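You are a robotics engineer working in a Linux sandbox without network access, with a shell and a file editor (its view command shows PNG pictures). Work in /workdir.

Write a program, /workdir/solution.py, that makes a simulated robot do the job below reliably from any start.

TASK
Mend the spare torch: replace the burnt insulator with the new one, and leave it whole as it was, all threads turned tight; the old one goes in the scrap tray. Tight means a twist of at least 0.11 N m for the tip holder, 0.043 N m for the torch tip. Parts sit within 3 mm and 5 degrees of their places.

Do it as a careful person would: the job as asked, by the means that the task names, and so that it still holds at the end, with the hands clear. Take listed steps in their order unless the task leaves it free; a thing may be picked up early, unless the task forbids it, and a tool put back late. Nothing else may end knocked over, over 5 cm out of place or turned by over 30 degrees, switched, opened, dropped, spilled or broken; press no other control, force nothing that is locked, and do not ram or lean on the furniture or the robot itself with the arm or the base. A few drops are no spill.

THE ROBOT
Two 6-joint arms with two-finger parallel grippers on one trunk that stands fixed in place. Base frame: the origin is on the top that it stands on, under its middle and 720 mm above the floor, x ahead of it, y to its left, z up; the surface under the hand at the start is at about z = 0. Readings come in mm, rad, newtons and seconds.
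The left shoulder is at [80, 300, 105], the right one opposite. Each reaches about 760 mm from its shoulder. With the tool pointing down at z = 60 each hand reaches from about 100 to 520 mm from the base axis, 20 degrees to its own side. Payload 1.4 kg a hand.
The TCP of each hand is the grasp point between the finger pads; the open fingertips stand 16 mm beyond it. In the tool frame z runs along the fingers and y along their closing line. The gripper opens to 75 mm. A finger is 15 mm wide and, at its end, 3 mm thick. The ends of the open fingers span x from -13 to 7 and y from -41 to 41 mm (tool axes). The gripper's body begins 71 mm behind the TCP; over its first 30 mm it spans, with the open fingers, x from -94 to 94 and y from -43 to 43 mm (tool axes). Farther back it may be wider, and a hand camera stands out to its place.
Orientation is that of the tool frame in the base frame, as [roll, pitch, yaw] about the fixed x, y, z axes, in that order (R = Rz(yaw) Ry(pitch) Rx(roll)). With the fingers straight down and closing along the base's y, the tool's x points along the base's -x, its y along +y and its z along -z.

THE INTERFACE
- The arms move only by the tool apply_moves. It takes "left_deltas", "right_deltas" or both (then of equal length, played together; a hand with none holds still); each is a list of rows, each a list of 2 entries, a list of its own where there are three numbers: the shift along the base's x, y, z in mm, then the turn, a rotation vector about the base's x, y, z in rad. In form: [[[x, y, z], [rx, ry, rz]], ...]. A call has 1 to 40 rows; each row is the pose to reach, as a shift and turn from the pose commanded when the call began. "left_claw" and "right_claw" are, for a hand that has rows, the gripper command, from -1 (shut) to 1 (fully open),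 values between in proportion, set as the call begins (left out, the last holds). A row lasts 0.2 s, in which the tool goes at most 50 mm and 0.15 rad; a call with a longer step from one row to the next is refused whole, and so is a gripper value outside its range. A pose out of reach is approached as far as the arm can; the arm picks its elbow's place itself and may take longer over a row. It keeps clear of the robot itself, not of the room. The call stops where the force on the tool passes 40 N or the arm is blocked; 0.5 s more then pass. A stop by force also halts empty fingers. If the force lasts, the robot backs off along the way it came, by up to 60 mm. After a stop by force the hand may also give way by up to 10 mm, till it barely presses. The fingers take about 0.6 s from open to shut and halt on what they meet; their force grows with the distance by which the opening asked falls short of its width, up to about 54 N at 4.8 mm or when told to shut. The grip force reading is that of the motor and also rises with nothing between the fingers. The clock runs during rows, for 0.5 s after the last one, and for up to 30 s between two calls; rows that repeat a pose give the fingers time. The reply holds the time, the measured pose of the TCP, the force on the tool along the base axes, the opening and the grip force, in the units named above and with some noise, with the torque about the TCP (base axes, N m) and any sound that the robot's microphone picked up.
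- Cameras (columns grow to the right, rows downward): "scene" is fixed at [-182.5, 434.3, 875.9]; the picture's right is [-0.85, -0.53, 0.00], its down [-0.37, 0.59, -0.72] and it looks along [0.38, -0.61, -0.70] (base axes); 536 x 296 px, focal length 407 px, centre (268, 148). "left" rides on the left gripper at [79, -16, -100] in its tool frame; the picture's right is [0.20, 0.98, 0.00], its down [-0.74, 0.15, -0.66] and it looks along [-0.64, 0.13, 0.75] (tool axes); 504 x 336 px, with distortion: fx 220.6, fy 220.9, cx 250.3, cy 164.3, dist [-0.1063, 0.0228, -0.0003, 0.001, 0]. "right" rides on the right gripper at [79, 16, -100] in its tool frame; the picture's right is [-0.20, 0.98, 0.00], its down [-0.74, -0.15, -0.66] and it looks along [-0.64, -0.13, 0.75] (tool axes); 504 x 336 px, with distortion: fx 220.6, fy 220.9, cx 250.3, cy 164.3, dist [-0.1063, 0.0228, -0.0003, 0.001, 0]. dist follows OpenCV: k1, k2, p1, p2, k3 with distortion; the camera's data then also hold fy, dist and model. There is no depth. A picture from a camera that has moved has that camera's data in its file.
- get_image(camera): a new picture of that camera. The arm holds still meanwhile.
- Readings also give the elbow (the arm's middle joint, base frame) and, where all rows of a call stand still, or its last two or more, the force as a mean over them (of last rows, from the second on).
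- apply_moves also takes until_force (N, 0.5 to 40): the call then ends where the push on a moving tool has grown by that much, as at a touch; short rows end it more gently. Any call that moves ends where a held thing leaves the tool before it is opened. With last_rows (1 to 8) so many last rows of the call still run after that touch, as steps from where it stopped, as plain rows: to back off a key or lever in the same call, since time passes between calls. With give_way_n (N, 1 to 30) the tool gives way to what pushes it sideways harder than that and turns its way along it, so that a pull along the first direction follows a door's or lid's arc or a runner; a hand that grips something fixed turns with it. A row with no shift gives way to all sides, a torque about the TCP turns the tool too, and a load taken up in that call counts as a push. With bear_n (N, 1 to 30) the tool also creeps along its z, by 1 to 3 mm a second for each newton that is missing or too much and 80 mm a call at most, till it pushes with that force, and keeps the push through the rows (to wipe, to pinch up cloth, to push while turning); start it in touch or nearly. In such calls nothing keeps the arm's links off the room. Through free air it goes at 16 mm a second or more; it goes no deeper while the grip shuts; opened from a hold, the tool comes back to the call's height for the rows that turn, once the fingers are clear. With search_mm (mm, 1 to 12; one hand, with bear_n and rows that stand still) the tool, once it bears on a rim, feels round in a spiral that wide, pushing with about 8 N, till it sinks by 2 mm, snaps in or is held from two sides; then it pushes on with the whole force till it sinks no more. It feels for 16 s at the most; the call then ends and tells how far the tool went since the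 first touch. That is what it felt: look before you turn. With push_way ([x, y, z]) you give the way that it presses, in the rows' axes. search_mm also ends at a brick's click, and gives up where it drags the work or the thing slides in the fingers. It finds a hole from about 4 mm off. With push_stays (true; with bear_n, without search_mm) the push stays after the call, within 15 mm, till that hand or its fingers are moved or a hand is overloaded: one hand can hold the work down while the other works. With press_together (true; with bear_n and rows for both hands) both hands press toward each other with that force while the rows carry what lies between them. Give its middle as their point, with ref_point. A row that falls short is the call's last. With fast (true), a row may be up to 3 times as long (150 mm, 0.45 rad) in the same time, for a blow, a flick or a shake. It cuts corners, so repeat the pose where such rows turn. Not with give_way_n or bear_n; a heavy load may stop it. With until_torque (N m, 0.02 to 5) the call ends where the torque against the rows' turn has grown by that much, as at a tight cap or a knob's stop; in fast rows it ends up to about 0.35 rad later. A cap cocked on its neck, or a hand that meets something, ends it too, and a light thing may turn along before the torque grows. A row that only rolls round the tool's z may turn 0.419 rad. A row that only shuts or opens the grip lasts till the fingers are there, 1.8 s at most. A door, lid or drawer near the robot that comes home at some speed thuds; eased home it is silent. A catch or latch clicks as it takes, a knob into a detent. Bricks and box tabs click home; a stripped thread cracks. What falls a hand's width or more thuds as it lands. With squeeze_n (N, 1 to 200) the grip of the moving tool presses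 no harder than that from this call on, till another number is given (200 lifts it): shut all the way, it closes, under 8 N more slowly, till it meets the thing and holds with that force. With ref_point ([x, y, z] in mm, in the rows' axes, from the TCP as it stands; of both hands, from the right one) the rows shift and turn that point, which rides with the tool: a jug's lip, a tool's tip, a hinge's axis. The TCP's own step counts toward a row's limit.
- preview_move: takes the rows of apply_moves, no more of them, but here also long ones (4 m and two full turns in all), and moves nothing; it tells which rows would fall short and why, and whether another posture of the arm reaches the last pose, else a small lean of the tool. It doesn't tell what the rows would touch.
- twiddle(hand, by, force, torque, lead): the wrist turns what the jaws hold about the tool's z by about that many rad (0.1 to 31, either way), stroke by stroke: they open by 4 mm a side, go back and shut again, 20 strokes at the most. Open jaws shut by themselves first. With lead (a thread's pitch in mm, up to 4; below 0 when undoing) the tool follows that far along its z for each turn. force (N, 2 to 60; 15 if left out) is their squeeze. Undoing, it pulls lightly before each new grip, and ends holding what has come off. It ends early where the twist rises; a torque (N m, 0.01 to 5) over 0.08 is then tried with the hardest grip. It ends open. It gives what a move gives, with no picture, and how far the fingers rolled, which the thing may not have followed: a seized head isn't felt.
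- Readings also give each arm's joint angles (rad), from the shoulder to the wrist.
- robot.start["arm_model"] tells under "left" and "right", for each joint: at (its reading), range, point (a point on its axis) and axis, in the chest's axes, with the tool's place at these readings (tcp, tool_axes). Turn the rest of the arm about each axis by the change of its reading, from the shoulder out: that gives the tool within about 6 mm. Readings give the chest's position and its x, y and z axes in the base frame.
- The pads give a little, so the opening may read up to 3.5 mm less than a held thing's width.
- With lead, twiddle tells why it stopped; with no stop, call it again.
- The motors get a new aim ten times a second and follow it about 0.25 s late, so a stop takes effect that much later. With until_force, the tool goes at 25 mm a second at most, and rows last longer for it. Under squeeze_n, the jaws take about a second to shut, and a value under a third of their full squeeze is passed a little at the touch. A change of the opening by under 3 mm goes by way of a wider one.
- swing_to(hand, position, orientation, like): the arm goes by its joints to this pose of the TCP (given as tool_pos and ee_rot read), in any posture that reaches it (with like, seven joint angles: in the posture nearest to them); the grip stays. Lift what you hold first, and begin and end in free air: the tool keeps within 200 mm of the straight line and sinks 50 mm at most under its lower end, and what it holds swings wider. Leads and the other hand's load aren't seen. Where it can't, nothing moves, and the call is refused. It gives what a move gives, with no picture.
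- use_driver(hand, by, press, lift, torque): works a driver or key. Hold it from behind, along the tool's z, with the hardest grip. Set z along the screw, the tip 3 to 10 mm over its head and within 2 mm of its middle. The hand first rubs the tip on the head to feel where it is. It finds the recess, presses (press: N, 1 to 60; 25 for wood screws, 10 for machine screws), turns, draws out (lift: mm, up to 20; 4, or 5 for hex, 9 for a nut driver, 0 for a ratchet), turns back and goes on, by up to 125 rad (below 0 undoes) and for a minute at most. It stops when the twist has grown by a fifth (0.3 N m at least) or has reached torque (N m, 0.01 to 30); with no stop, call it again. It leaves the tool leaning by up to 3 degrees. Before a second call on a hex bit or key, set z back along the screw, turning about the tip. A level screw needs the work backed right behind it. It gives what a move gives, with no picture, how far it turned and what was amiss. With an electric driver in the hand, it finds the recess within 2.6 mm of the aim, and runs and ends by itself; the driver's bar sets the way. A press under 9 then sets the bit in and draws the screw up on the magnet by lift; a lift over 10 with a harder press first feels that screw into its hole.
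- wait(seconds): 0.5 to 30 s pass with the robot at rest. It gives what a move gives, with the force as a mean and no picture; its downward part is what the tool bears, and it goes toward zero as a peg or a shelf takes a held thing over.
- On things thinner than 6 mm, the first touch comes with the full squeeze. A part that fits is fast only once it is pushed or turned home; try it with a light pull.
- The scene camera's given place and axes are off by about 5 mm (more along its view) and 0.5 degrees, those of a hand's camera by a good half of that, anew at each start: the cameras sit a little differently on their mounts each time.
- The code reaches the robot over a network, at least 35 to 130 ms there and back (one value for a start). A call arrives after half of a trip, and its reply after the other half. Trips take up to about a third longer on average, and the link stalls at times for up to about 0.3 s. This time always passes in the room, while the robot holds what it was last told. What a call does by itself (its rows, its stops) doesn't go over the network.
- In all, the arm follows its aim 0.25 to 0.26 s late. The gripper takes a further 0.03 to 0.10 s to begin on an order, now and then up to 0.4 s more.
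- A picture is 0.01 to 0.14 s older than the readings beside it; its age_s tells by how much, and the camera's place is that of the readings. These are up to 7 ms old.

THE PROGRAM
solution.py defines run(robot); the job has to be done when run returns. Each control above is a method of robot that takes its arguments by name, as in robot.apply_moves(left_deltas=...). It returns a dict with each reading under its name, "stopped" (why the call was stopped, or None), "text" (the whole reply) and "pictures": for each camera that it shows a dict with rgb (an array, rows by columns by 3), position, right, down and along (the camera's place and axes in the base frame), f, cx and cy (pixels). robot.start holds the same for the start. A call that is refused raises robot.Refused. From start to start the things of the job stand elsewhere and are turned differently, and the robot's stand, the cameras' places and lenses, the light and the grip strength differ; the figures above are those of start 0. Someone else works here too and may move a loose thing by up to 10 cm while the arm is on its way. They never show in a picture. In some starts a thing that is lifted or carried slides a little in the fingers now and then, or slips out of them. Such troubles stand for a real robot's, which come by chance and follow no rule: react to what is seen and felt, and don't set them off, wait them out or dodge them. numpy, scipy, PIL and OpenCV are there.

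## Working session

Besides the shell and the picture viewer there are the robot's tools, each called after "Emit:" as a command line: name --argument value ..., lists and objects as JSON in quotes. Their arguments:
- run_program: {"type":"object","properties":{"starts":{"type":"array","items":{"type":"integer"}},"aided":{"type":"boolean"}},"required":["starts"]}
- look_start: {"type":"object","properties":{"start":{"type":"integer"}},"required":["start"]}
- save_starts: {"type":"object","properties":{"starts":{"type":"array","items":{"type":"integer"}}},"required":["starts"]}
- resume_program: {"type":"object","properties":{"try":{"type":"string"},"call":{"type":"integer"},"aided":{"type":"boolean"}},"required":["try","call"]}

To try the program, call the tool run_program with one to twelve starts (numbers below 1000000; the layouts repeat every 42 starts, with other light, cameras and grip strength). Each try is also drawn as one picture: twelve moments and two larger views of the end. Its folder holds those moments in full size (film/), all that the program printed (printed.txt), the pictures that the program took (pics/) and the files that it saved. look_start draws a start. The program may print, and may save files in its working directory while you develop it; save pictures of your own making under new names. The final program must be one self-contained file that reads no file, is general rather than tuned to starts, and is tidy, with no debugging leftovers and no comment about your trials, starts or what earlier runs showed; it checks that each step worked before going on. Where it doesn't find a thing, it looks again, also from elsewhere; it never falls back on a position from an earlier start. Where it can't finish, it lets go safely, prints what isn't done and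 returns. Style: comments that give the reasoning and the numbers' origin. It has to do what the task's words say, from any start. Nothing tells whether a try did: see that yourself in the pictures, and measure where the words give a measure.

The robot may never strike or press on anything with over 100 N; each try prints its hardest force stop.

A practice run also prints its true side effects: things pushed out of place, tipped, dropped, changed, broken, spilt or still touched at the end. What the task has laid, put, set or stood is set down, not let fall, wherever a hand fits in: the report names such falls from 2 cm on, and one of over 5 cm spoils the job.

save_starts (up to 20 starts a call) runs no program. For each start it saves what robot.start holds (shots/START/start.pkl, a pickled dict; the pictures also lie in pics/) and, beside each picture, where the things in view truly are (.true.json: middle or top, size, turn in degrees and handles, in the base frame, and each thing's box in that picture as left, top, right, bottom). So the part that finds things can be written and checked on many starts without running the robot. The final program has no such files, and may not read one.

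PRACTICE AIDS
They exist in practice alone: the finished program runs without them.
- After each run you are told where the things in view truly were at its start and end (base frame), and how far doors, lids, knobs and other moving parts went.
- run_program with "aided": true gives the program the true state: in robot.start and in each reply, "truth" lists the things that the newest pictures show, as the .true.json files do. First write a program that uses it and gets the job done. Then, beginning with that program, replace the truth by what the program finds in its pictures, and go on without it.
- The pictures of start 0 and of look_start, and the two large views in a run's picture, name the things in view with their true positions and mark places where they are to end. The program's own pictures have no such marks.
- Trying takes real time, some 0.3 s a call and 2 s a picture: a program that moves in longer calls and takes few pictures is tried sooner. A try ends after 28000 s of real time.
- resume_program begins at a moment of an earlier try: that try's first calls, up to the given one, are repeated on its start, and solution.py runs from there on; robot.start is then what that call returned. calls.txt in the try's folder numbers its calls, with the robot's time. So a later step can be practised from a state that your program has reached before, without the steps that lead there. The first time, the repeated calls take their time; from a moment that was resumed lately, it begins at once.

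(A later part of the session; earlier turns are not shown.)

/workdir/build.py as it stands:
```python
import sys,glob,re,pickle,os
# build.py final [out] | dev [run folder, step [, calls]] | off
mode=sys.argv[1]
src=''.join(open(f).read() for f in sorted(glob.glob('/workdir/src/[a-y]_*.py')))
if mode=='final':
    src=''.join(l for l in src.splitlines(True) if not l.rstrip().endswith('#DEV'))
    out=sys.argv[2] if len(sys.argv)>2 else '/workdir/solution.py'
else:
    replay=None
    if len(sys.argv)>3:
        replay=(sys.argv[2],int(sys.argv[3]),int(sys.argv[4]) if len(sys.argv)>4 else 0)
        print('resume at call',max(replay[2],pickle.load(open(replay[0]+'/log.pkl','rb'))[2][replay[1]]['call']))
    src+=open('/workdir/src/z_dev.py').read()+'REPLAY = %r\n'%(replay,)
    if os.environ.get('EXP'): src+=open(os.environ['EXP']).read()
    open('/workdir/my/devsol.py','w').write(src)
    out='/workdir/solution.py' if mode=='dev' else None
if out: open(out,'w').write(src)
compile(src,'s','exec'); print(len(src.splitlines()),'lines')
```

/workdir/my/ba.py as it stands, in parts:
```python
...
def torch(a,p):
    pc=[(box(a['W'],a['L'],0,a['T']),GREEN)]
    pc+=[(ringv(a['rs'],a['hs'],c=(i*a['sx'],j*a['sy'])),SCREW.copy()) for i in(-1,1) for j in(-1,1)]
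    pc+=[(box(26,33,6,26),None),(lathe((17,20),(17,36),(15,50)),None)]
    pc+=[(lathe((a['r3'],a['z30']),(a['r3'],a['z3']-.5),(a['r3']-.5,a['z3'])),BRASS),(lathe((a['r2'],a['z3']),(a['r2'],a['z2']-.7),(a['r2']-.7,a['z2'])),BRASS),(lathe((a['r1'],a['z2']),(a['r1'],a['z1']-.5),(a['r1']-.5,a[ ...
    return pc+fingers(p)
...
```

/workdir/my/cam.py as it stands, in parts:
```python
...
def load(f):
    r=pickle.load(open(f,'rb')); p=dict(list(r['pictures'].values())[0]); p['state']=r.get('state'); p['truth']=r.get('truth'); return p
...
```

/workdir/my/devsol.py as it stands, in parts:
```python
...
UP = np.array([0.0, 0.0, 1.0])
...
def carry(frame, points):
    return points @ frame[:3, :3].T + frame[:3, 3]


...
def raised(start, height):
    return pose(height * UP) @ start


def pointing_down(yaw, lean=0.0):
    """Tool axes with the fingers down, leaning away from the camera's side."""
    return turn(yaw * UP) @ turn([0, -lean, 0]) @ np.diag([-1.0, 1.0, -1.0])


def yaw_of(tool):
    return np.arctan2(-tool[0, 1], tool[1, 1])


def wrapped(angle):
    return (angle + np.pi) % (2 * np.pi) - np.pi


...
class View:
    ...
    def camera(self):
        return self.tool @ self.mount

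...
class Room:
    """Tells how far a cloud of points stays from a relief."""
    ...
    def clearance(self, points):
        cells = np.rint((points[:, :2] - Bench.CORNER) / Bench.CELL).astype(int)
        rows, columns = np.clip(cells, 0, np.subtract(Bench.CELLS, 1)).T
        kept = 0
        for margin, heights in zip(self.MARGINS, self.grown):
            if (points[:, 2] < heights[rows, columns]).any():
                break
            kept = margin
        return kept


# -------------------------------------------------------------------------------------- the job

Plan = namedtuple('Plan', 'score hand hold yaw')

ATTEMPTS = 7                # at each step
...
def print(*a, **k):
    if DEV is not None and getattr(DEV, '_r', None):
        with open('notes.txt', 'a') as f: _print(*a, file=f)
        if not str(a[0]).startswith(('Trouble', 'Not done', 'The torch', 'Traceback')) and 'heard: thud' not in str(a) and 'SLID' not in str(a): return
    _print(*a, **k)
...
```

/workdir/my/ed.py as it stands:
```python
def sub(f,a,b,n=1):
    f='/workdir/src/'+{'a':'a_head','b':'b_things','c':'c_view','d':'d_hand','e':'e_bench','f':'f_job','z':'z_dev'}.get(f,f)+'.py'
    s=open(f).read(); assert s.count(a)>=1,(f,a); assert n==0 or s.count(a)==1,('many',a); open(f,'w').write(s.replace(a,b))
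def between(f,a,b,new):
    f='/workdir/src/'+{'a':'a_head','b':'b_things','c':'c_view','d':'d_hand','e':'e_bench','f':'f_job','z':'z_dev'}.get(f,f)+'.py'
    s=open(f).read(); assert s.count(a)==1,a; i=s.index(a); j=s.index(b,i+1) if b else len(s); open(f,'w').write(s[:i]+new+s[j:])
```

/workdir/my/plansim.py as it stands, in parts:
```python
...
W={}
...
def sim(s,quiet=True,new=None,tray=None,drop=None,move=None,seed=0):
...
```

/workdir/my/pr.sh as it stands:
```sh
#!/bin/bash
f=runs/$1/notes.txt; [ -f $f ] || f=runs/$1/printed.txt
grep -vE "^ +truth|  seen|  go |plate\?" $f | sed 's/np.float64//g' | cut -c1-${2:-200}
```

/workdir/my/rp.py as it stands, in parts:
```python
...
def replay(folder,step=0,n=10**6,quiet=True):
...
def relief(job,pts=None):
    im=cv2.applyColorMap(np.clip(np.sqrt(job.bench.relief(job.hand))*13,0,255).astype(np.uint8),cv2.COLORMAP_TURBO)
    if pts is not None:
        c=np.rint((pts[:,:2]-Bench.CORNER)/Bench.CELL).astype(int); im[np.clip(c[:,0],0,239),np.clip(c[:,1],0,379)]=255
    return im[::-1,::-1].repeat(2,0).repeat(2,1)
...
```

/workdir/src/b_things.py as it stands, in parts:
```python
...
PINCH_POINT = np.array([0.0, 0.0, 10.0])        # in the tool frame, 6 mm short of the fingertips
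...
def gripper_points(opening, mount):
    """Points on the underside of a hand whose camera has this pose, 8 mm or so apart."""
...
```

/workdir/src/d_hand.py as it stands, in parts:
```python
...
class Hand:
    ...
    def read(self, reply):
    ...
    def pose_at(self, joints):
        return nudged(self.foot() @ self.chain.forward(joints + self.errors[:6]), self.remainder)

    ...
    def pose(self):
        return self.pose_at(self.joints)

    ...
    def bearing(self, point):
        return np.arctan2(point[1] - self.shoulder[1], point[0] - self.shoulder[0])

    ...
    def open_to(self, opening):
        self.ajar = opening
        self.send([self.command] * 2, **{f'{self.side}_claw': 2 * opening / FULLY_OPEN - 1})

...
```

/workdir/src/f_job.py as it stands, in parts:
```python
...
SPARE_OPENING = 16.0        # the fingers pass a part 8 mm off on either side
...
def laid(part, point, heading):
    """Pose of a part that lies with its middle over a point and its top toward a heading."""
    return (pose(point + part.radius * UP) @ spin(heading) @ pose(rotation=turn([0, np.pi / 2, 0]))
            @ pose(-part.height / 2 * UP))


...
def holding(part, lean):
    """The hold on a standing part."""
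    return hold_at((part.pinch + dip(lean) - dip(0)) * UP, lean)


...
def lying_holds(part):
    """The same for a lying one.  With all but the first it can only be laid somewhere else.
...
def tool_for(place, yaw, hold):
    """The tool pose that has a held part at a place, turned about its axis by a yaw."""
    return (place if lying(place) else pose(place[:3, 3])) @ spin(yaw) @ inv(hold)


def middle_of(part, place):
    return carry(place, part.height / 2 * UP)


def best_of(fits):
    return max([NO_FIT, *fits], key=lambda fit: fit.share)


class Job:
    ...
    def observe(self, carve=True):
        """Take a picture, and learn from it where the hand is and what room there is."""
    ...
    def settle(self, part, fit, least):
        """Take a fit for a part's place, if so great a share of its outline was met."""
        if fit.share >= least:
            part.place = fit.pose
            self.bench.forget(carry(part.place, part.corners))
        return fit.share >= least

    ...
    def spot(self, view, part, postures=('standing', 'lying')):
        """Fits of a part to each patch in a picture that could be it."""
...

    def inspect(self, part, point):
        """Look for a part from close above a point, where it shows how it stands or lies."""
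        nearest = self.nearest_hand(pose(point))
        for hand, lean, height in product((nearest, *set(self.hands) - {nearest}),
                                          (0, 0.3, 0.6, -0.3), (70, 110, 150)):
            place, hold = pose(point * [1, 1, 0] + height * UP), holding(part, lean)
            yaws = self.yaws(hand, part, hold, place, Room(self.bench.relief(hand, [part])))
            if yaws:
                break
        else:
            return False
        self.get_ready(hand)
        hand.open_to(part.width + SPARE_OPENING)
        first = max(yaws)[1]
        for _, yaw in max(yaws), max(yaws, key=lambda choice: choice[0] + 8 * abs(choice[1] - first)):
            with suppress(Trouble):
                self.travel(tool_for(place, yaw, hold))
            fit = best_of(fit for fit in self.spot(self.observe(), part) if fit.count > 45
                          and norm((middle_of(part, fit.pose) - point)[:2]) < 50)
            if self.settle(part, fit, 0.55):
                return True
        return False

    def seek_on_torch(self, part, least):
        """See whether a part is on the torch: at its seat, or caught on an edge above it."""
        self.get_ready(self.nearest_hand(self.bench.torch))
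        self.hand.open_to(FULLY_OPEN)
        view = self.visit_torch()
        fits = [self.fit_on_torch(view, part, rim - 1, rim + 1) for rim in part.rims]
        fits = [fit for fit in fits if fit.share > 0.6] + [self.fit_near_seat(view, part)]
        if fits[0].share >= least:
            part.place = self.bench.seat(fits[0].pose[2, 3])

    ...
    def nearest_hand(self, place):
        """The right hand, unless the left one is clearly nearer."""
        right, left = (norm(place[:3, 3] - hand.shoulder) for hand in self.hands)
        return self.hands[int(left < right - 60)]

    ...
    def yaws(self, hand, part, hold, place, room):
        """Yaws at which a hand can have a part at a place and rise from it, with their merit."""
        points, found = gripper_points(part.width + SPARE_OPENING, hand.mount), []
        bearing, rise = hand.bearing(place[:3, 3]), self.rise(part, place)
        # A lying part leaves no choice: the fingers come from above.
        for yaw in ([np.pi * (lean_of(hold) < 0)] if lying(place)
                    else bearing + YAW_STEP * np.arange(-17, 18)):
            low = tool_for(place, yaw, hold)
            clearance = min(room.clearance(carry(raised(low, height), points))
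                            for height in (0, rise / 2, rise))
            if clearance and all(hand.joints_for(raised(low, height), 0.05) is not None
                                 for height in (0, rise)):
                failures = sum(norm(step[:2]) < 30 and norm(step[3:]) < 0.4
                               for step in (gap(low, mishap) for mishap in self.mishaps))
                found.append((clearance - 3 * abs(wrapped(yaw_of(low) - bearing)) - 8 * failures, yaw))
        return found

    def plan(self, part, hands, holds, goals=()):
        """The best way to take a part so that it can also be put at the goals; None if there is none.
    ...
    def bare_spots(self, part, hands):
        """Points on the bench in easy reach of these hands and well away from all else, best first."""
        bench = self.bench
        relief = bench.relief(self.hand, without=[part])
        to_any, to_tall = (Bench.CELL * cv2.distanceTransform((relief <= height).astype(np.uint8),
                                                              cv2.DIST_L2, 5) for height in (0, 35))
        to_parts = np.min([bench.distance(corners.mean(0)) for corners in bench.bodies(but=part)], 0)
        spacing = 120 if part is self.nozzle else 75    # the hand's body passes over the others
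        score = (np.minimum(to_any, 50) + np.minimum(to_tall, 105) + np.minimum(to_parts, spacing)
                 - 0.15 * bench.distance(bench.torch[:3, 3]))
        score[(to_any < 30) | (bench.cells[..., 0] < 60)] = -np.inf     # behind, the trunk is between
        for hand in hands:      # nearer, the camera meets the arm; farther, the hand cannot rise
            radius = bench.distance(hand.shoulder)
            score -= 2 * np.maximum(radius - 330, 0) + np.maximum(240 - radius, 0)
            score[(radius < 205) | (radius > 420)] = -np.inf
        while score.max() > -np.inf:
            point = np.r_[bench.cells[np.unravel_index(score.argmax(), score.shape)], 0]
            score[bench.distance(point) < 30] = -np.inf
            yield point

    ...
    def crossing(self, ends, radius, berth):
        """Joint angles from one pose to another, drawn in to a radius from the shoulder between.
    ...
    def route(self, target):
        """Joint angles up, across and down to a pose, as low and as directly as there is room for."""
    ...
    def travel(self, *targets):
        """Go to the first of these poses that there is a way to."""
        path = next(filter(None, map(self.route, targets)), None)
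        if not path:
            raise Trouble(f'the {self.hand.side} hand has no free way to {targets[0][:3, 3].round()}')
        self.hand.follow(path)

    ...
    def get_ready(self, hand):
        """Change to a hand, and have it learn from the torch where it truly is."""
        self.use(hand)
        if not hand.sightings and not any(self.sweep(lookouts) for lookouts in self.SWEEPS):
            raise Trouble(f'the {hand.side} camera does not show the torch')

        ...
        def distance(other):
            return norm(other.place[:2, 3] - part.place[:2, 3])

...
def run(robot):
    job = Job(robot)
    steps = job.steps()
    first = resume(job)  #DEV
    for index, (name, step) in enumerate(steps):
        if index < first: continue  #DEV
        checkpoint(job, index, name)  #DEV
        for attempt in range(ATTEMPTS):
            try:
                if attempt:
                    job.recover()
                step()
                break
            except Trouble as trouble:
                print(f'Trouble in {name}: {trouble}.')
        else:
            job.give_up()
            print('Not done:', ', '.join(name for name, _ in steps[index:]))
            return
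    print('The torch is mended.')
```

View /workdir/my/m.png

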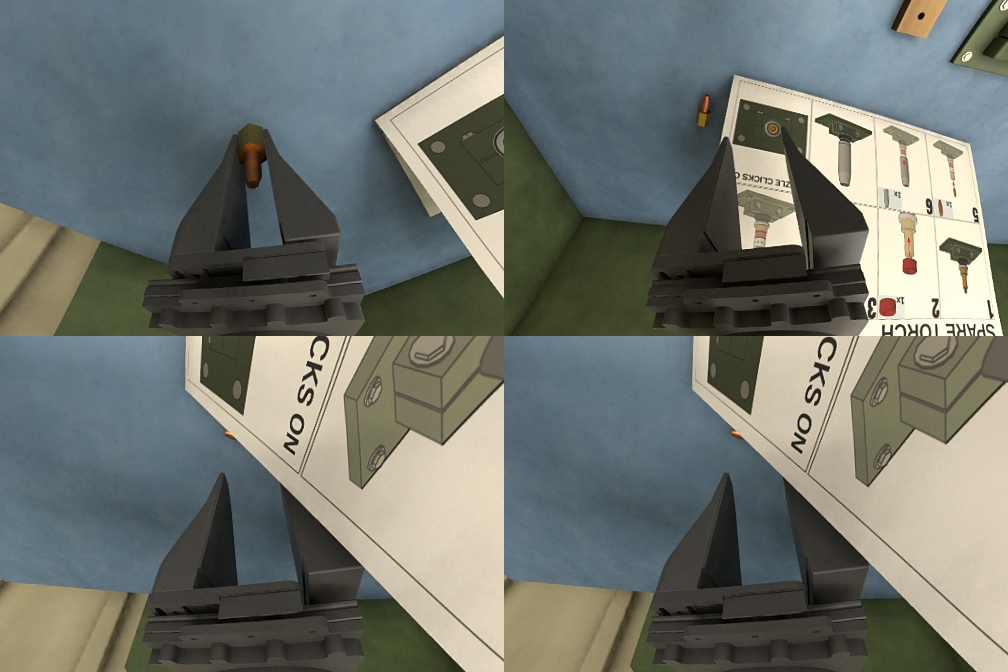

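```bash
cd /workdir && cat > /tmp/e2.py <<'EOF'
import sys; sys.path.insert(0,'/workdir/my')
from ed import *
between('f','    def inspect(self, part, point):','    def seek_on_torch','''    def viewpoints(self, part, point):
        """Hands and poses for a close look at a point, each from a new side with nothing between."""
        eyes, nearest = [], self.nearest_hand(pose(point))
        for hand in nearest, *set(self.hands) - {nearest}:
            room = Room(self.bench.relief(hand, [part]))
            for lean, height in product((0, 0.3, 0.6, -0.3), (70, 110, 150)):
                place, hold = pose(point * [1, 1, 0] + height * UP), holding(part, lean)
                for _, yaw in sorted(self.yaws(hand, part, hold, place, room), reverse=True):
                    tool = tool_for(place, yaw, hold)
                    eye = (tool @ hand.mount)[:3, 3]
                    if room.shows(point, eye) and all(norm(eye - other) > 70 for other in eyes):
                        eyes.append(eye)
                        yield hand, tool

    def inspect(self, part, point):
        """Look for a part from close above a point, where it shows how it stands or lies."""
        for hand, tool in islice(self.viewpoints(part, point), 2):
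            self.get_ready(hand)
            hand.open_to(part.width + SPARE_OPENING)
            with suppress(Trouble):
                self.travel(tool)
            fit = best_of(fit for fit in self.spot(self.observe(), part) if fit.count > 45
                          and norm((middle_of(part, fit.pose) - point)[:2]) < 50)
            if self.settle(part, fit, 0.55):
                return True
        return False

''')
sub('e','''            kept = margin
        return kept
''','''            kept = margin
        return kept

    def shows(self, point, eye):
        """Whether nothing tall stands between a point and a camera."""
        sight = np.linspace(point, eye, 50)
        return self.clearance(sight[sight[:, 2] > 35]) > 0
''')
sub('f','''                found.append((clearance - 3 * abs(wrapped(yaw_of(low) - bearing)) - 8 * failures, yaw))
''','''                blind = not room.shows(carry(low, PINCH_POINT), (low @ hand.mount)[:3, 3])
                twist = abs(wrapped(yaw_of(low) - bearing))
                found.append((clearance - 3 * twist - 8 * (failures + blind), yaw))
''')
EOF
python /tmp/e2.py && python build.py off && cat > /tmp/t.py <<'EOF'
import sys; sys.path.insert(0,'my')
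from rp import *
job=replay('runs/035_start79',7,243)
p=job.holder; pt=job.bench.torch[:3,3]+[144.5,-378.8,9.2]
print(pt)
for h,t in islice(job.viewpoints(p,pt),5): print(h.side,t[:3,3],yaw_of(t),t[:3,2],(t@h.mount)[:3,3])
p.place=laid(p,pt*[1,1,0],np.pi+0.16)
pl=job.plan(p,job.hands,lying_holds(p)); print(pl)
cv2.imwrite('my/m.png',relief(job,np.vstack([carry(p.place,p.corners)]+([carry(tool_for(p.place,pl.yaw,pl.hold),gripper_points(34,pl.hand.mount))[::3]] if pl else []))))
EOF
python /tmp/t.py
```

```text
1954 lines
[ 375.43 -434.02    9.2 ]
right [ 371.91 -438.44   91.59] 0.8978313304163997 [ 0.35  0.44 -0.83] [ 281.58 -526.08  131.78]
right [ 370.18 -436.11  131.59] 0.3778313304163997 [ 0.52  0.21 -0.83] [ 248.24 -467.28  171.78]
right [ 369.84 -433.22  171.59] -0.14216866958360033 [ 0.56 -0.08 -0.83] [ 248.53 -399.69  211.78]
right [ 372.88 -435.52   92.06] -2.6121686695836 [ 0.26  0.15 -0.96] [ 420.76 -426.04  214.83]
right [ 373.09 -435.84  172.06] -2.4821686695836003 [ 0.23  0.18 -0.96] [ 419.35 -420.23  294.83]
[ 243] plan tip holder None
None
```

View /workdir/my/m.png

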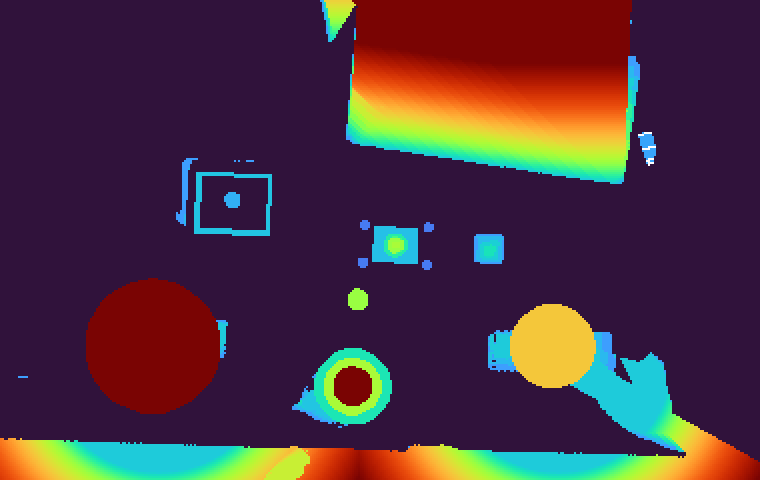

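```bash
cd /workdir && cat > my/parks.py <<'EOF'
import sys; sys.path.insert(0,'/workdir/my')
import plansim
from plansim import *
_sd=Job.set_down
OUT=[]
def sd(j,place,yaw=None):
    if j.hand.part is not j.burnt:
        l=carry(inv(W['leafpose']),place[:3,3]); d=np.hypot(max(abs(l[0])-210,0),max(abs(l[1])-96,0))
        W['used'].append(f"<{norm(place[:2,3]-j.bench.torch[:2,3]):.0f} r{norm(place[:2,3]-j.hand.shoulder[:2]):.0f} L{d:.0f}>")
    _sd(j,place,yaw)
Job.set_down=sd
for s in sys.argv[1:]:
    if int(s)!=13: sim(int(s))
EOF
(timeout 570 python my/parks.py $(seq 0 2 41) > my/o1.txt 2>&1 & timeout 570 python my/parks.py $(seq 1 2 41) > my/o2.txt 2>&1; wait); cat my/o1.txt my/o2.txt | sed 's/The torch is mended./ok/; s/gas:r-\?0.0 tip:r-\?0.0 nozzle:r0.1//' | cut -c1-190
```

```text
0 ok | nozzle:r0.1 <123 r261 L124> tip:r-0.0 <116 r248 L298> gas:r0.0 <212 r243 L137> burnt:r0.3 new:r0.0  | calls 125 leaf 59 minclear 9.0 11s
2 ok | nozzle:r0.1 <120 r322 L133> tip:r-0.0 <182 r272 L126> gas:r-0.0 <264 r241 L149> burnt:r-0.0 new:r0.0  | calls 125 leaf 46 minclear 9.0 13s
4 ok | nozzle:r0.1 <259 r242 L103> tip:r-0.0 <110 r295 L229> gas:r-0.0 <355 r240 L225> burnt:r0.3 new:r0.2  | calls 122 leaf 26 minclear 9.0 13s
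6 ok | nozzle:r0.1 <123 r308 L173> tip:r0.0 <217 r263 L209> gas:r0.0 <108 r330 L292> burnt:r0.4 new:r0.0  | calls 127 leaf 49 minclear 9.0 13s
8 ok | nozzle:r0.1 <254 r241 L110> tip:r-0.0 <100 r242 L212> gas:r-0.0 <114 r252 L82> burnt:r0.0 new:r0.4 gas:r0.3 tip:r0.0 nozzle:r0.1 | calls 119 leaf 39 minclear 9.0 12s
10 ok | nozzle:r0.1 <304 r242 L106> tip:r0.0 <108 r331 L224> gas:r0.0 <109 r211 L234> burnt:r0.3 new:r0.0  | calls 123 leaf 27 minclear 9.0 9s
12 ok | nozzle:r0.1 <120 r322 L130> tip:r-0.0 <121 r329 L260> gas:r-0.0 <182 r272 L159> burnt:r0.3 new:r0.1  | calls 125 leaf 62 minclear 9.0 9s
14 ok | nozzle:r0.1 <123 r309 L167> tip:r0.0 <217 r264 L178> gas:r0.0 <108 r330 L325> burnt:r0.3 new:r0.0  | calls 126 leaf 49 minclear 9.0 9s
16 ok | nozzle:r0.1 <120 r238 L102> tip:r-0.0 <122 r301 L112> gas:r0.0 <114 r272 L210> burnt:r0.0 new:r0.0 gas:r0.2 tip:r0.0 nozzle:r0.1 | calls 126 leaf 42 minclear 9.0 11s
18 ok | nozzle:r0.1 <369 r242 L109> tip:r0.0 <96 r241 L223> gas:r0.0 <111 r322 L207> burnt:r0.4 new:r0.0  | calls 123 leaf 35 minclear 9.0 10s
20 ok | nozzle:r0.1 <121 r267 L161> tip:r-0.0 <117 r329 L284> gas:r0.0 <209 r243 L140> burnt:r0.3 new:r0.0  | calls 125 leaf 61 minclear 9.0 9s
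22 ok | nozzle:r0.1 <123 r301 L137> tip:r-0.0 <224 r241 L153> gas:r0.0 <333 r240 L170> burnt:r0.3 new:l-0.0  | calls 141 leaf 62 minclear 9.0 13s
24 ok | nozzle:r0.1 <123 r309 L162> tip:r0.0 <217 r264 L176> gas:r0.0 <108 r330 L317> burnt:r0.4 new:r0.1  | calls 126 leaf 89 minclear 9.0 13s
26 ok | nozzle:r0.1 <123 r239 L106> tip:r-0.0 <118 r330 L112> gas:r0.0 <115 r240 L287> burnt:r0.3 new:r0.0  | calls 122 leaf 39 minclear 9.0 10s
28 ok | nozzle:r0.1 <124 r250 L117> tip:r-0.0 <125 r272 L293> gas:r0.0 <121 r329 L114> burnt:r0.0 new:r0.0  | calls 125 leaf 37 minclear 9.0 11s
30 ok | nozzle:r0.1 <293 r240 L102> tip:r-0.0 <120 r330 L192> gas:r-0.0 <384 r241 L224> burnt:r0.3 new:r0.0  | calls 125 leaf 30 minclear 9.0 11s
32 ok | nozzle:r0.1 <123 r309 L146> tip:r0.0 <217 r264 L136> gas:r0.0 <312 r241 L155> burnt:r0.0 new:r-0.2 <372 r313 L104> new:r0.0  | calls 138 leaf 22 minclear 9.0 21s
34 ok | nozzle:r0.1 <119 r289 L99> tip:r0.0 <229 r251 L112> gas:r0.0 <329 r243 L181> burnt:r0.3 new:r-0.0  | calls 123 leaf 44 minclear 9.0 11s
36 ok | nozzle:r0.1 <120 r277 L113> tip:r-0.0 <216 r249 L152> gas:r-0.0 <94 r330 L83> burnt:r0.3 new:r0.0  | calls 122 leaf 45 minclear 9.0 11s
38 ok | nozzle:r0.1 <123 r283 L119> tip:r-0.0 <113 r302 L295> gas:r-0.0 <214 r249 L117> burnt:r0.3 new:r0.0  | calls 125 leaf 46 minclear 9.0 10s
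40 ok | nozzle:r0.1 <103 r322 L84> tip:r-0.0 <397 r242 L104> gas:r-0.0 <455 r241 L204> burnt:r0.3 new:l0.6  | calls 154 leaf 33 minclear 9.0 32s
1 ok | nozzle:r0.1 <121 r279 L87> tip:r0.0 <307 r242 L105> gas:r0.0 <402 r240 L223> burnt:r0.3 new:r0.0  | calls 123 leaf 23 minclear 9.0 11s
3 ok | nozzle:r0.1 <121 r318 L193> tip:r-0.0 <197 r242 L108> gas:r0.0 <109 r317 L99> burnt:r0.2 new:r0.0  | calls 125 leaf 27 minclear 9.0 11s
5 ok | nozzle:r0.1 <119 r298 L110> tip:r0.0 <221 r259 L132> gas:r0.0 <106 r331 L230> burnt:r0.3 new:r0.0  | calls 123 leaf 51 minclear 9.0 9s
7 ok | nozzle:r0.1 <107 r263 L96> tip:r-0.0 <304 r240 L107> gas:r0.0 <379 r240 L223> burnt:r0.3 new:r0.2  | calls 122 leaf 30 minclear 9.0 12s
9 ok | nozzle:r0.1 <122 r297 L154> tip:r-0.0 <226 r244 L143> gas:r0.0 <333 r240 L135> burnt:r0.3 new:r0.0  | calls 133 leaf 59 minclear 9.0 14s
11 ok | nozzle:r0.1 <122 r286 L188> tip:r-0.0 <113 r323 L88> gas:r0.0 <308 r240 L106> burnt:r0.0 new:r-0.0  | calls 122 leaf 22 minclear 9.0 9s
15 ok | nozzle:r0.1 <120 r298 L144> tip:r-0.0 <117 r329 L262> gas:r0.0 <172 r240 L143> burnt:r0.3 new:r0.5  | calls 122 leaf 60 minclear 9.0 9s
17 ok | nozzle:r0.1 <112 r330 L98> tip:r-0.0 <101 r240 L88> gas:r0.0 <371 r240 L106> burnt:r0.3 new:r0.0  | calls 125 leaf 33 minclear 9.0 13s
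19 ok | nozzle:r0.1 <123 r309 L147> tip:r0.0 <217 r264 L142> gas:r0.0 <312 r241 L164> burnt:r0.0 new:r0.2  | calls 126 leaf 63 minclear 9.0 11s
21 ok | nozzle:r0.1 <309 r242 L103> tip:r-0.0 <402 r242 L224> gas:r0.0 <132 r218 L83> burnt:r0.3 new:r0.0  | calls 125 leaf 28 minclear 9.0 19s
23 ok | nozzle:r0.1 <120 r322 L155> tip:r-0.0 <182 r272 L178> gas:r-0.0 <264 r241 L232> burnt:r0.3 new:r-0.0  | calls 122 leaf 83 minclear 9.0 10s
25 ok | nozzle:r0.1 <121 r318 L116> tip:r-0.0 <124 r249 L121> gas:r0.0 <217 r241 L167> burnt:r0.2 new:r0.0  | calls 122 leaf 47 minclear 9.0 13s
27 ok | nozzle:r0.1 <124 r329 L120> tip:r0.0 <204 r274 L166> gas:r0.0 <108 r330 L250> burnt:r0.3 new:r0.1  | calls 126 leaf 58 minclear 9.0 12s
29 ok | nozzle:r0.1 <120 r238 L95> tip:r-0.0 <394 r240 L101> gas:r-0.0 <453 r240 L214> burnt:r0.1 new:r0.0  | calls 125 leaf 31 minclear 9.0 11s
31 ok | nozzle:r0.1 <120 r278 L93> tip:r-0.0 <314 r240 L106> gas:r0.0 <410 r240 L217> burnt:r0.3 new:r0.4  | calls 126 leaf 29 minclear 9.0 15s
33 ok | nozzle:r0.1 <123 r283 L132> tip:r-0.0 <215 r252 L155> gas:r-0.0 <94 r329 L124> burnt:r0.3 new:r0.0  | calls 122 leaf 46 minclear 9.0 12s
35 ok | nozzle:r0.1 <123 r309 L167> tip:r0.0 <217 r264 L158> gas:r0.0 <108 r330 L352> burnt:r0.4 new:r0.1  | calls 126 leaf 75 minclear 9.0 12s
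37 ok | nozzle:r0.1 <110 r330 L233> tip:r0.0 <405 r240 L104> gas:r0.0 <110 r208 L239> burnt:r0.4 new:r0.2 gas:r0.1 tip:r0.0 nozzle:r0.1 | calls 126 leaf 39 minclear 9.0 15s
39 ok | nozzle:r0.1 <120 r279 L113> tip:r-0.0 <198 r242 L116> gas:r0.0 <120 r329 L226> burnt:r0.3 new:r0.6  | calls 125 leaf 43 minclear 9.0 11s
41 ok | nozzle:r0.1 <213 r268 L109> tip:r0.0 <100 r319 L223> gas:r0.0 <312 r241 L221> burnt:r0.3 new:r-0.0  | calls 123 leaf 42 minclear 9.0 11s
```

```bash
cd /workdir && cat > /tmp/e3.py <<'EOF'
import sys; sys.path.insert(0,'/workdir/my')
from ed import *
sub('f','''                 - 0.15 * bench.distance(bench.torch[:3, 3]))''','''                 - 0.3 * bench.distance(bench.torch[:3, 3]))''')
sub('f','''            score -= 2 * np.maximum(radius - 330, 0) + np.maximum(240 - radius, 0)''','''            score -= 0.8 * np.maximum(radius - 330, 0) + np.maximum(240 - radius, 0)''')
EOF
python /tmp/e3.py; python build.py off; (timeout 570 python my/parks.py $(seq 0 2 41) > my/o1.txt 2>&1 & timeout 570 python my/parks.py $(seq 1 2 41) > my/o2.txt 2>&1; wait); cat my/o1.txt my/o2.txt | sed 's/The torch is mended./ok/; s/gas:r-\?0.0 tip:r-\?0.0 nozzle:r0.1//' | cut -c1-190
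```

```text
1954 lines
0 ok | nozzle:r0.1 <123 r261 L124> tip:r-0.0 <116 r248 L298> gas:r0.0 <212 r243 L137> burnt:r0.3 new:r0.0  | calls 125 leaf 59 minclear 9.0 13s
2 ok | nozzle:r0.1 <120 r322 L133> tip:r-0.0 <182 r272 L126> gas:r-0.0 <109 r357 L182> burnt:r-0.0 new:r0.0  | calls 125 leaf 46 minclear 9.0 11s
4 ok | nozzle:r0.1 <110 r295 L229> tip:r-0.0 <110 r355 L125> gas:r-0.0 <256 r242 L100> burnt:r0.3 new:r0.1  | calls 122 leaf 26 minclear 9.0 12s
6 ok | nozzle:r0.1 <123 r308 L173> tip:r0.0 <106 r331 L289> gas:r0.0 <217 r263 L209> burnt:r0.4 new:r0.0  | calls 127 leaf 49 minclear 9.0 13s
8 ok | nozzle:r0.1 <110 r280 L191> tip:r-0.0 <109 r251 L84> gas:r-0.0 <248 r240 L109> burnt:r0.0 new:r0.4  | calls 122 leaf 42 minclear 9.0 11s
10 ok | nozzle:r0.1 <98 r299 L230> tip:r0.0 <304 r242 L106> gas:r0.0 <90 r205 L199> burnt:r0.3 new:r0.0  | calls 120 leaf 28 minclear 9.0 15s
12 ok | nozzle:r0.1 <120 r322 L130> tip:r-0.0 <121 r329 L260> gas:r-0.0 <182 r272 L159> burnt:r0.3 new:r0.1  | calls 125 leaf 62 minclear 9.0 10s
14 ok | nozzle:r0.1 <123 r309 L167> tip:r0.0 <106 r331 L322> gas:r0.0 <217 r264 L178> burnt:r0.3 new:r0.0  | calls 126 leaf 49 minclear 9.0 10s
16 ok | nozzle:r0.1 <119 r239 L101> tip:r-0.0 <122 r301 L112> gas:r0.0 <114 r272 L210> burnt:r0.0 new:r0.0 gas:r0.2 tip:r0.0 nozzle:r0.1 | calls 126 leaf 42 minclear 9.0 11s
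18 ok | nozzle:r0.1 <112 r210 L235> tip:r0.0 <99 r312 L202> gas:r0.0 <369 r242 L109> burnt:r0.4 new:r0.0  | calls 123 leaf 26 minclear 9.0 13s
20 ok | nozzle:r0.1 <121 r267 L161> tip:r-0.0 <120 r331 L287> gas:r0.0 <209 r243 L140> burnt:r0.3 new:r0.0  | calls 125 leaf 61 minclear 9.0 10s
22 ok | nozzle:r0.1 <123 r301 L137> tip:r-0.0 <224 r241 L153> gas:r0.0 <96 r374 L118> burnt:r0.3 new:l-0.0  | calls 138 leaf 48 minclear 9.0 13s
24 ok | nozzle:r0.1 <123 r309 L162> tip:r0.0 <106 r331 L314> gas:r0.0 <217 r264 L176> burnt:r0.4 new:r0.1  | calls 126 leaf 89 minclear 9.0 11s
26 ok | nozzle:r0.1 <121 r240 L105> tip:r-0.0 <118 r330 L112> gas:r0.0 <115 r240 L287> burnt:r0.3 new:r0.0  | calls 122 leaf 39 minclear 9.0 8s
28 ok | nozzle:r0.1 <124 r250 L117> tip:r-0.0 <125 r272 L293> gas:r0.0 <121 r329 L114> burnt:r0.0 new:r0.0  | calls 125 leaf 37 minclear 9.0 11s
30 ok | nozzle:r0.1 <100 r325 L170> tip:r-0.0 <76 r225 L218> gas:r-0.0 <293 r240 L102> burnt:r0.3 new:r0.0  | calls 122 leaf 31 minclear 9.0 11s
32 ok | nozzle:r0.1 <123 r309 L146> tip:r0.0 <217 r264 L136> gas:r0.0 <97 r367 L157> burnt:r0.0 new:r-0.2 <312 r241 L155> new:r0.0  | calls 135 leaf 56 minclear 9.0 19s
34 ok | nozzle:r0.1 <119 r289 L99> tip:r0.0 <120 r360 L211> gas:r0.0 <229 r251 L112> burnt:r0.3 new:r-0.0  | calls 123 leaf 44 minclear 9.0 11s
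36 ok | nozzle:r0.1 <120 r277 L113> tip:r-0.0 <94 r330 L83> gas:r-0.0 <216 r249 L152> burnt:r0.3 new:r0.0  | calls 122 leaf 46 minclear 9.0 10s
38 ok | nozzle:r0.1 <123 r283 L119> tip:r-0.0 <113 r302 L295> gas:r-0.0 <97 r332 L132> burnt:r0.3 new:r0.0  | calls 122 leaf 49 minclear 9.0 9s
40 ok | nozzle:r0.1 <103 r322 L84> tip:r-0.0 <139 r212 L69> gas:r-0.0 <397 r242 L104> burnt:r0.3 new:l0.6  | calls 154 leaf 32 minclear 9.0 25s
1 ok | nozzle:r0.1 <119 r281 L87> tip:r0.0 <101 r363 L94> gas:r0.0 <109 r211 L274> burnt:r0.3 new:r0.0  | calls 123 leaf 43 minclear 9.0 11s
3 ok | nozzle:r0.1 <121 r318 L193> tip:r-0.0 <109 r317 L99> gas:r0.0 <110 r240 L93> burnt:r0.2 new:r0.0 gas:r0.1 tip:r0.0 nozzle:r0.1 | calls 125 leaf 24 minclear 9.0 10s
5 ok | nozzle:r0.1 <119 r298 L110> tip:r0.0 <106 r331 L230> gas:r0.0 <221 r259 L132> burnt:r0.3 new:r0.0  | calls 123 leaf 51 minclear 9.0 10s
7 ok | nozzle:r0.1 <107 r263 L96> tip:r-0.0 <304 r240 L107> gas:r0.0 <154 r359 L240> burnt:r0.3 new:r0.2  | calls 122 leaf 32 minclear 9.0 14s
9 ok | nozzle:r0.1 <122 r297 L154> tip:r-0.0 <226 r244 L143> gas:r0.0 <95 r372 L149> burnt:r0.3 new:r0.0  | calls 130 leaf 59 minclear 9.0 15s
11 ok | nozzle:r0.1 <122 r286 L188> tip:r-0.0 <113 r323 L88> gas:r0.0 <308 r240 L106> burnt:r0.0 new:r-0.0  | calls 122 leaf 22 minclear 9.0 11s
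15 ok | nozzle:r0.1 <120 r298 L144> tip:r-0.0 <115 r330 L250> gas:r0.0 <172 r240 L143> burnt:r0.3 new:r0.5  | calls 122 leaf 60 minclear 9.0 11s
17 ok | nozzle:r0.1 <115 r333 L98> tip:r-0.0 <101 r240 L88> gas:r0.0 <142 r348 L203> burnt:r0.3 new:r0.0  | calls 125 leaf 39 minclear 9.0 13s
19 ok | nozzle:r0.1 <123 r309 L147> tip:r0.0 <217 r264 L142> gas:r0.0 <97 r367 L155> burnt:r0.0 new:r0.2  | calls 123 leaf 63 minclear 9.0 10s
21 ok | nozzle:r0.1 <114 r240 L78> tip:r-0.0 <98 r353 L77> gas:r0.0 <309 r242 L103> burnt:r0.3 new:r0.0 gas:r0.0 tip:r0.0 nozzle:r0.2 | calls 122 leaf 28 minclear 9.0 19s
23 ok | nozzle:r0.1 <120 r322 L155> tip:r-0.0 <114 r343 L258> gas:r-0.0 <182 r272 L178> burnt:r0.3 new:r-0.0  | calls 122 leaf 83 minclear 9.0 11s
25 ok | nozzle:r0.1 <121 r318 L116> tip:r-0.0 <124 r249 L121> gas:r0.0 <94 r300 L82> burnt:r0.2 new:r0.0  | calls 119 leaf 44 minclear 9.0 13s
27 ok | nozzle:r0.1 <124 r329 L120> tip:r0.0 <106 r331 L248> gas:r0.0 <204 r274 L166> burnt:r0.3 new:r0.1  | calls 126 leaf 58 minclear 9.0 10s
29 ok | nozzle:r0.1 <119 r241 L94> tip:r-0.0 <394 r240 L101> gas:r-0.0 <453 r240 L214> burnt:r0.1 new:r0.0  | calls 125 leaf 31 minclear 9.0 12s
31 ok | nozzle:r0.1 <120 r278 L93> tip:r-0.0 <314 r240 L106> gas:r0.0 <113 r400 L211> burnt:r0.3 new:r0.4 gas:r0.1 tip:r0.0 nozzle:r0.1 | calls 126 leaf 29 minclear 9.0 19s
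33 ok | nozzle:r0.1 <123 r279 L135> tip:r-0.0 <96 r330 L121> gas:r-0.0 <216 r249 L159> burnt:r0.3 new:r0.0  | calls 122 leaf 44 minclear 9.0 11s
35 ok | nozzle:r0.1 <123 r309 L167> tip:r0.0 <106 r331 L349> gas:r0.0 <217 r264 L158> burnt:r0.4 new:r0.1  | calls 126 leaf 75 minclear 9.0 12s
37 ok | nozzle:r0.1 <119 r357 L221> tip:r0.0 <109 r211 L240> gas:r0.0 <101 r390 L84> burnt:r0.4 new:r0.2  | calls 126 leaf 38 minclear 9.0 14s
39 ok | nozzle:r0.1 <120 r279 L113> tip:r-0.0 <120 r330 L223> gas:r0.0 <198 r242 L116> burnt:r0.3 new:r0.6  | calls 125 leaf 43 minclear 9.0 11s
41 ok | nozzle:r0.1 <119 r285 L92> tip:r0.0 <100 r319 L223> gas:r0.0 <226 r252 L132> burnt:r0.3 new:r-0.0  | calls 123 leaf 36 minclear 9.0 10s
```

```bash
cd /workdir && my/pr.sh 035_start79 | sed -n '/STEP 7/,$p' | grep -v "match\|trunk?" | tail -32
```

```text
[ 435] travel [-39.77 282.37 160.  ] clear 9 at 116.05 160.00 34
[ 440] travel [-68.69 -98.39 140.  ] clear 15 at 192.16 140.00 30
[ 442] travel [-22.9 -32.8 140. ] clear 15 at 140.35 140.00 7
[ 444]   on torch tip holder [-0.02 -0.09 95.15] 0.15 105
[ 444]   on torch tip holder [ 0.16 -0.06 94.39] 0.15 105
Trouble in screwing the tip holder tight: the tip holder was not found.
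[ 446] FIND tip holder
[ 447] travel [ -84.63 -121.91  160.  ] clear 15 at 138.78 160.00 8
[ 451] travel [ 79.69 185.44  91.  ] clear 9 at 187.99 116.00 26
[ 453] travel [ 79.69 185.44  91.  ] clear 9 at 115.97 115.97 33
[ 456] travel [-46.56 271.31 160.  ] clear 9 at 116.74 160.00 34
[ 473] travel [115.81 199.5   91.  ] clear 9 at 190.12 116.00 15
[ 475] travel [115.81 199.5   91.  ] clear 9 at 114.52 114.52 34
[ 478] travel [-39.22 283.35 160.  ] clear 9 at 117.60 160.00 34
[ 483] travel [-16.2   -7.33  91.  ] clear 15 at 192.18 131.00 34
[ 486] travel [-16.2   -7.33  91.  ] clear 9 at 129.95 129.95 2
[ 488] travel [ -88.65 -119.19  160.  ] clear 9 at 128.88 160.00 36
[ 493] travel [ 77.42 290.3   91.  ] clear 9 at 187.58 116.00 19
[ 495] travel [ 77.42 290.3   91.  ] clear 9 at 115.86 115.86 33
[ 499] travel [ 27.59 283.52  91.  ] clear 9 at 114.59 114.59 33
[ 502] travel [ 27.59 283.52  91.  ] clear 9 at 116.00 116.00 29
Trouble in screwing the tip holder tight: the left hand has no free way to [201. 249. 160.].
[ 507] FIND tip holder
Trouble in screwing the tip holder tight: the left hand has no free way to [201. 249. 160.].
[ 510] FIND tip holder
Trouble in screwing the tip holder tight: the left hand has no free way to [201. 249. 160.].
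[ 513] FIND tip holder
Trouble in screwing the tip holder tight: the left hand has no free way to [201. 249. 160.].
[ 516] FIND tip holder
Trouble in screwing the tip holder tight: the left hand has no free way to [201. 249. 160.].
Trouble in letting go: the left hand has no free way to [201. 249. 160.].
Not done: screwing the tip holder tight, making sure that the tip is tight, fitting the nozzle, clearing the hands
```

```bash
cd /workdir && cat > /tmp/t.py <<'EOF'
import sys; sys.path.insert(0,'my')
import pickle
from rp import *
start,log,_=pickle.load(open('runs/035_start79/log.pkl','rb'))
for i in range(498,512):
    n,k,r=log[i]
    print(i+1,n,r.get('left_tool_pos'),r.get('left_ee_rot'),r.get('left_joint angles'),r.get('stopped'))
EOF
python /tmp/t.py
```

```text
499 apply_moves [279.4, 239.6, 87.2] [3.105, 0.04, 0.848] [0.417, -0.243, 0.0, 2.182, 1.18, 1.52, -1.874] None
500 apply_moves [228.4, 230.2, 101.4] [-3.091, 0.014, 2.833] [0.34, -0.188, 0.0, 2.087, 1.225, 1.52, 0.03] None
501 apply_moves [229.5, 228.4, 89.3] [-3.09, 0.026, 2.829] [0.346, -0.187, 0.0, 2.133, 1.168, 1.52, 0.033] None
502 get_image None None None None
503 apply_moves [183.3, 232.0, 84.6] [3.127, 0.032, 0.737] [0.784, -0.569, 0.0, 2.386, 1.312, 1.539, -1.621] None
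504 get_image None None None None
505 apply_moves [182.9, 232.2, 84.0] [3.129, 0.031, 0.738] [0.78, -0.569, 0.0, 2.386, 1.312, 1.538, -1.621] None
506 apply_moves [182.9, 232.2, 84.1] [3.129, 0.031, 0.738] [0.78, -0.567, 0.0, 2.386, 1.312, 1.538, -1.621] None
507 apply_moves [184.9, 232.0, 101.8] [3.131, 0.031, 0.738] [0.771, -0.557, 0.0, 2.311, 1.379, 1.539, -1.63] None
508 get_image None None None None
509 apply_moves [185.5, 231.6, 102.2] [3.127, 0.031, 0.738] [0.773, -0.557, 0.0, 2.311, 1.377, 1.538, -1.63] None
510 apply_moves [185.5, 231.6, 102.2] [3.127, 0.031, 0.738] [0.773, -0.557, 0.0, 2.311, 1.377, 1.538, -1.63] None
511 get_image None None None None
512 apply_moves [185.5, 231.5, 102.2] [3.127, 0.031, 0.738] [0.773, -0.557, 0.0, 2.309, 1.377, 1.538, -1.63] None
```

```bash
cd /workdir && cat > /tmp/t.py <<'EOF'
import sys; sys.path.insert(0,'my')
import pickle
from rp import *
start,log,_=pickle.load(open('runs/035_start79/log.pkl','rb'))
job=replay('runs/035_start79',7,227)
h=job.hand=job.hands[1]
h.errors[6:9]=[18,8,0]
h.read(log[511][2]); h.opening=75
print(h.pose[:3,3],h.chain.low,h.chain.high)
b=h.bearing(h.pose[:3,3]); t=pose([201,249,160],pointing_down(b))
print(job.route(t) is None)
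pts=gripper_points(75,h.mount); room=Room(np.maximum(job.bench.relief(h),88))
for z in (110,150,190,220):
    try:
        ends=[raised(e,max(z-e[2,3],0)) for e in (h.pose,t)]
        ac=job.crossing(ends,np.inf,0); print(z,[room.clearance(carry(h.pose_at(j),pts)) for j in ac])
    except Trouble as e: print(z,e)
cv2.imwrite('my/m.png',relief(job,carry(h.pose,pts)[::3]))
EOF
python /tmp/t.py
```

```text
[203.5 239.5 102.2] [-2.58 -1.54  0.03 -1.54  0.03 -2.06] [3.02 2.06 3.05 1.54 3.11 2.06]
[ 227] travel [-29.93 304.22 160.  ] clear 9 at 142.20 160.00 29
False
110 [0, 0, 0, 0, 0, 0, 0, 0, 0, 3, 3, 6, 6, 9, 9, 15, 15, 15, 15, 15, 15, 15, 15, 15, 15, 15, 15, 15, 15]
150 [9, 9, 9, 15, 15, 15, 15, 15, 9, 9, 9, 9, 9, 15, 15, 15, 15, 15, 15, 15, 15, 15, 15, 15, 15, 15, 15, 15]
190 [15, 15, 15, 15, 15, 15, 15, 15, 15, 15, 15, 15, 15, 15, 15, 15, 15, 15, 15, 15, 15, 15, 15, 15, 15, 15]
220 the left hand cannot reach [204. 239. 220.]
```

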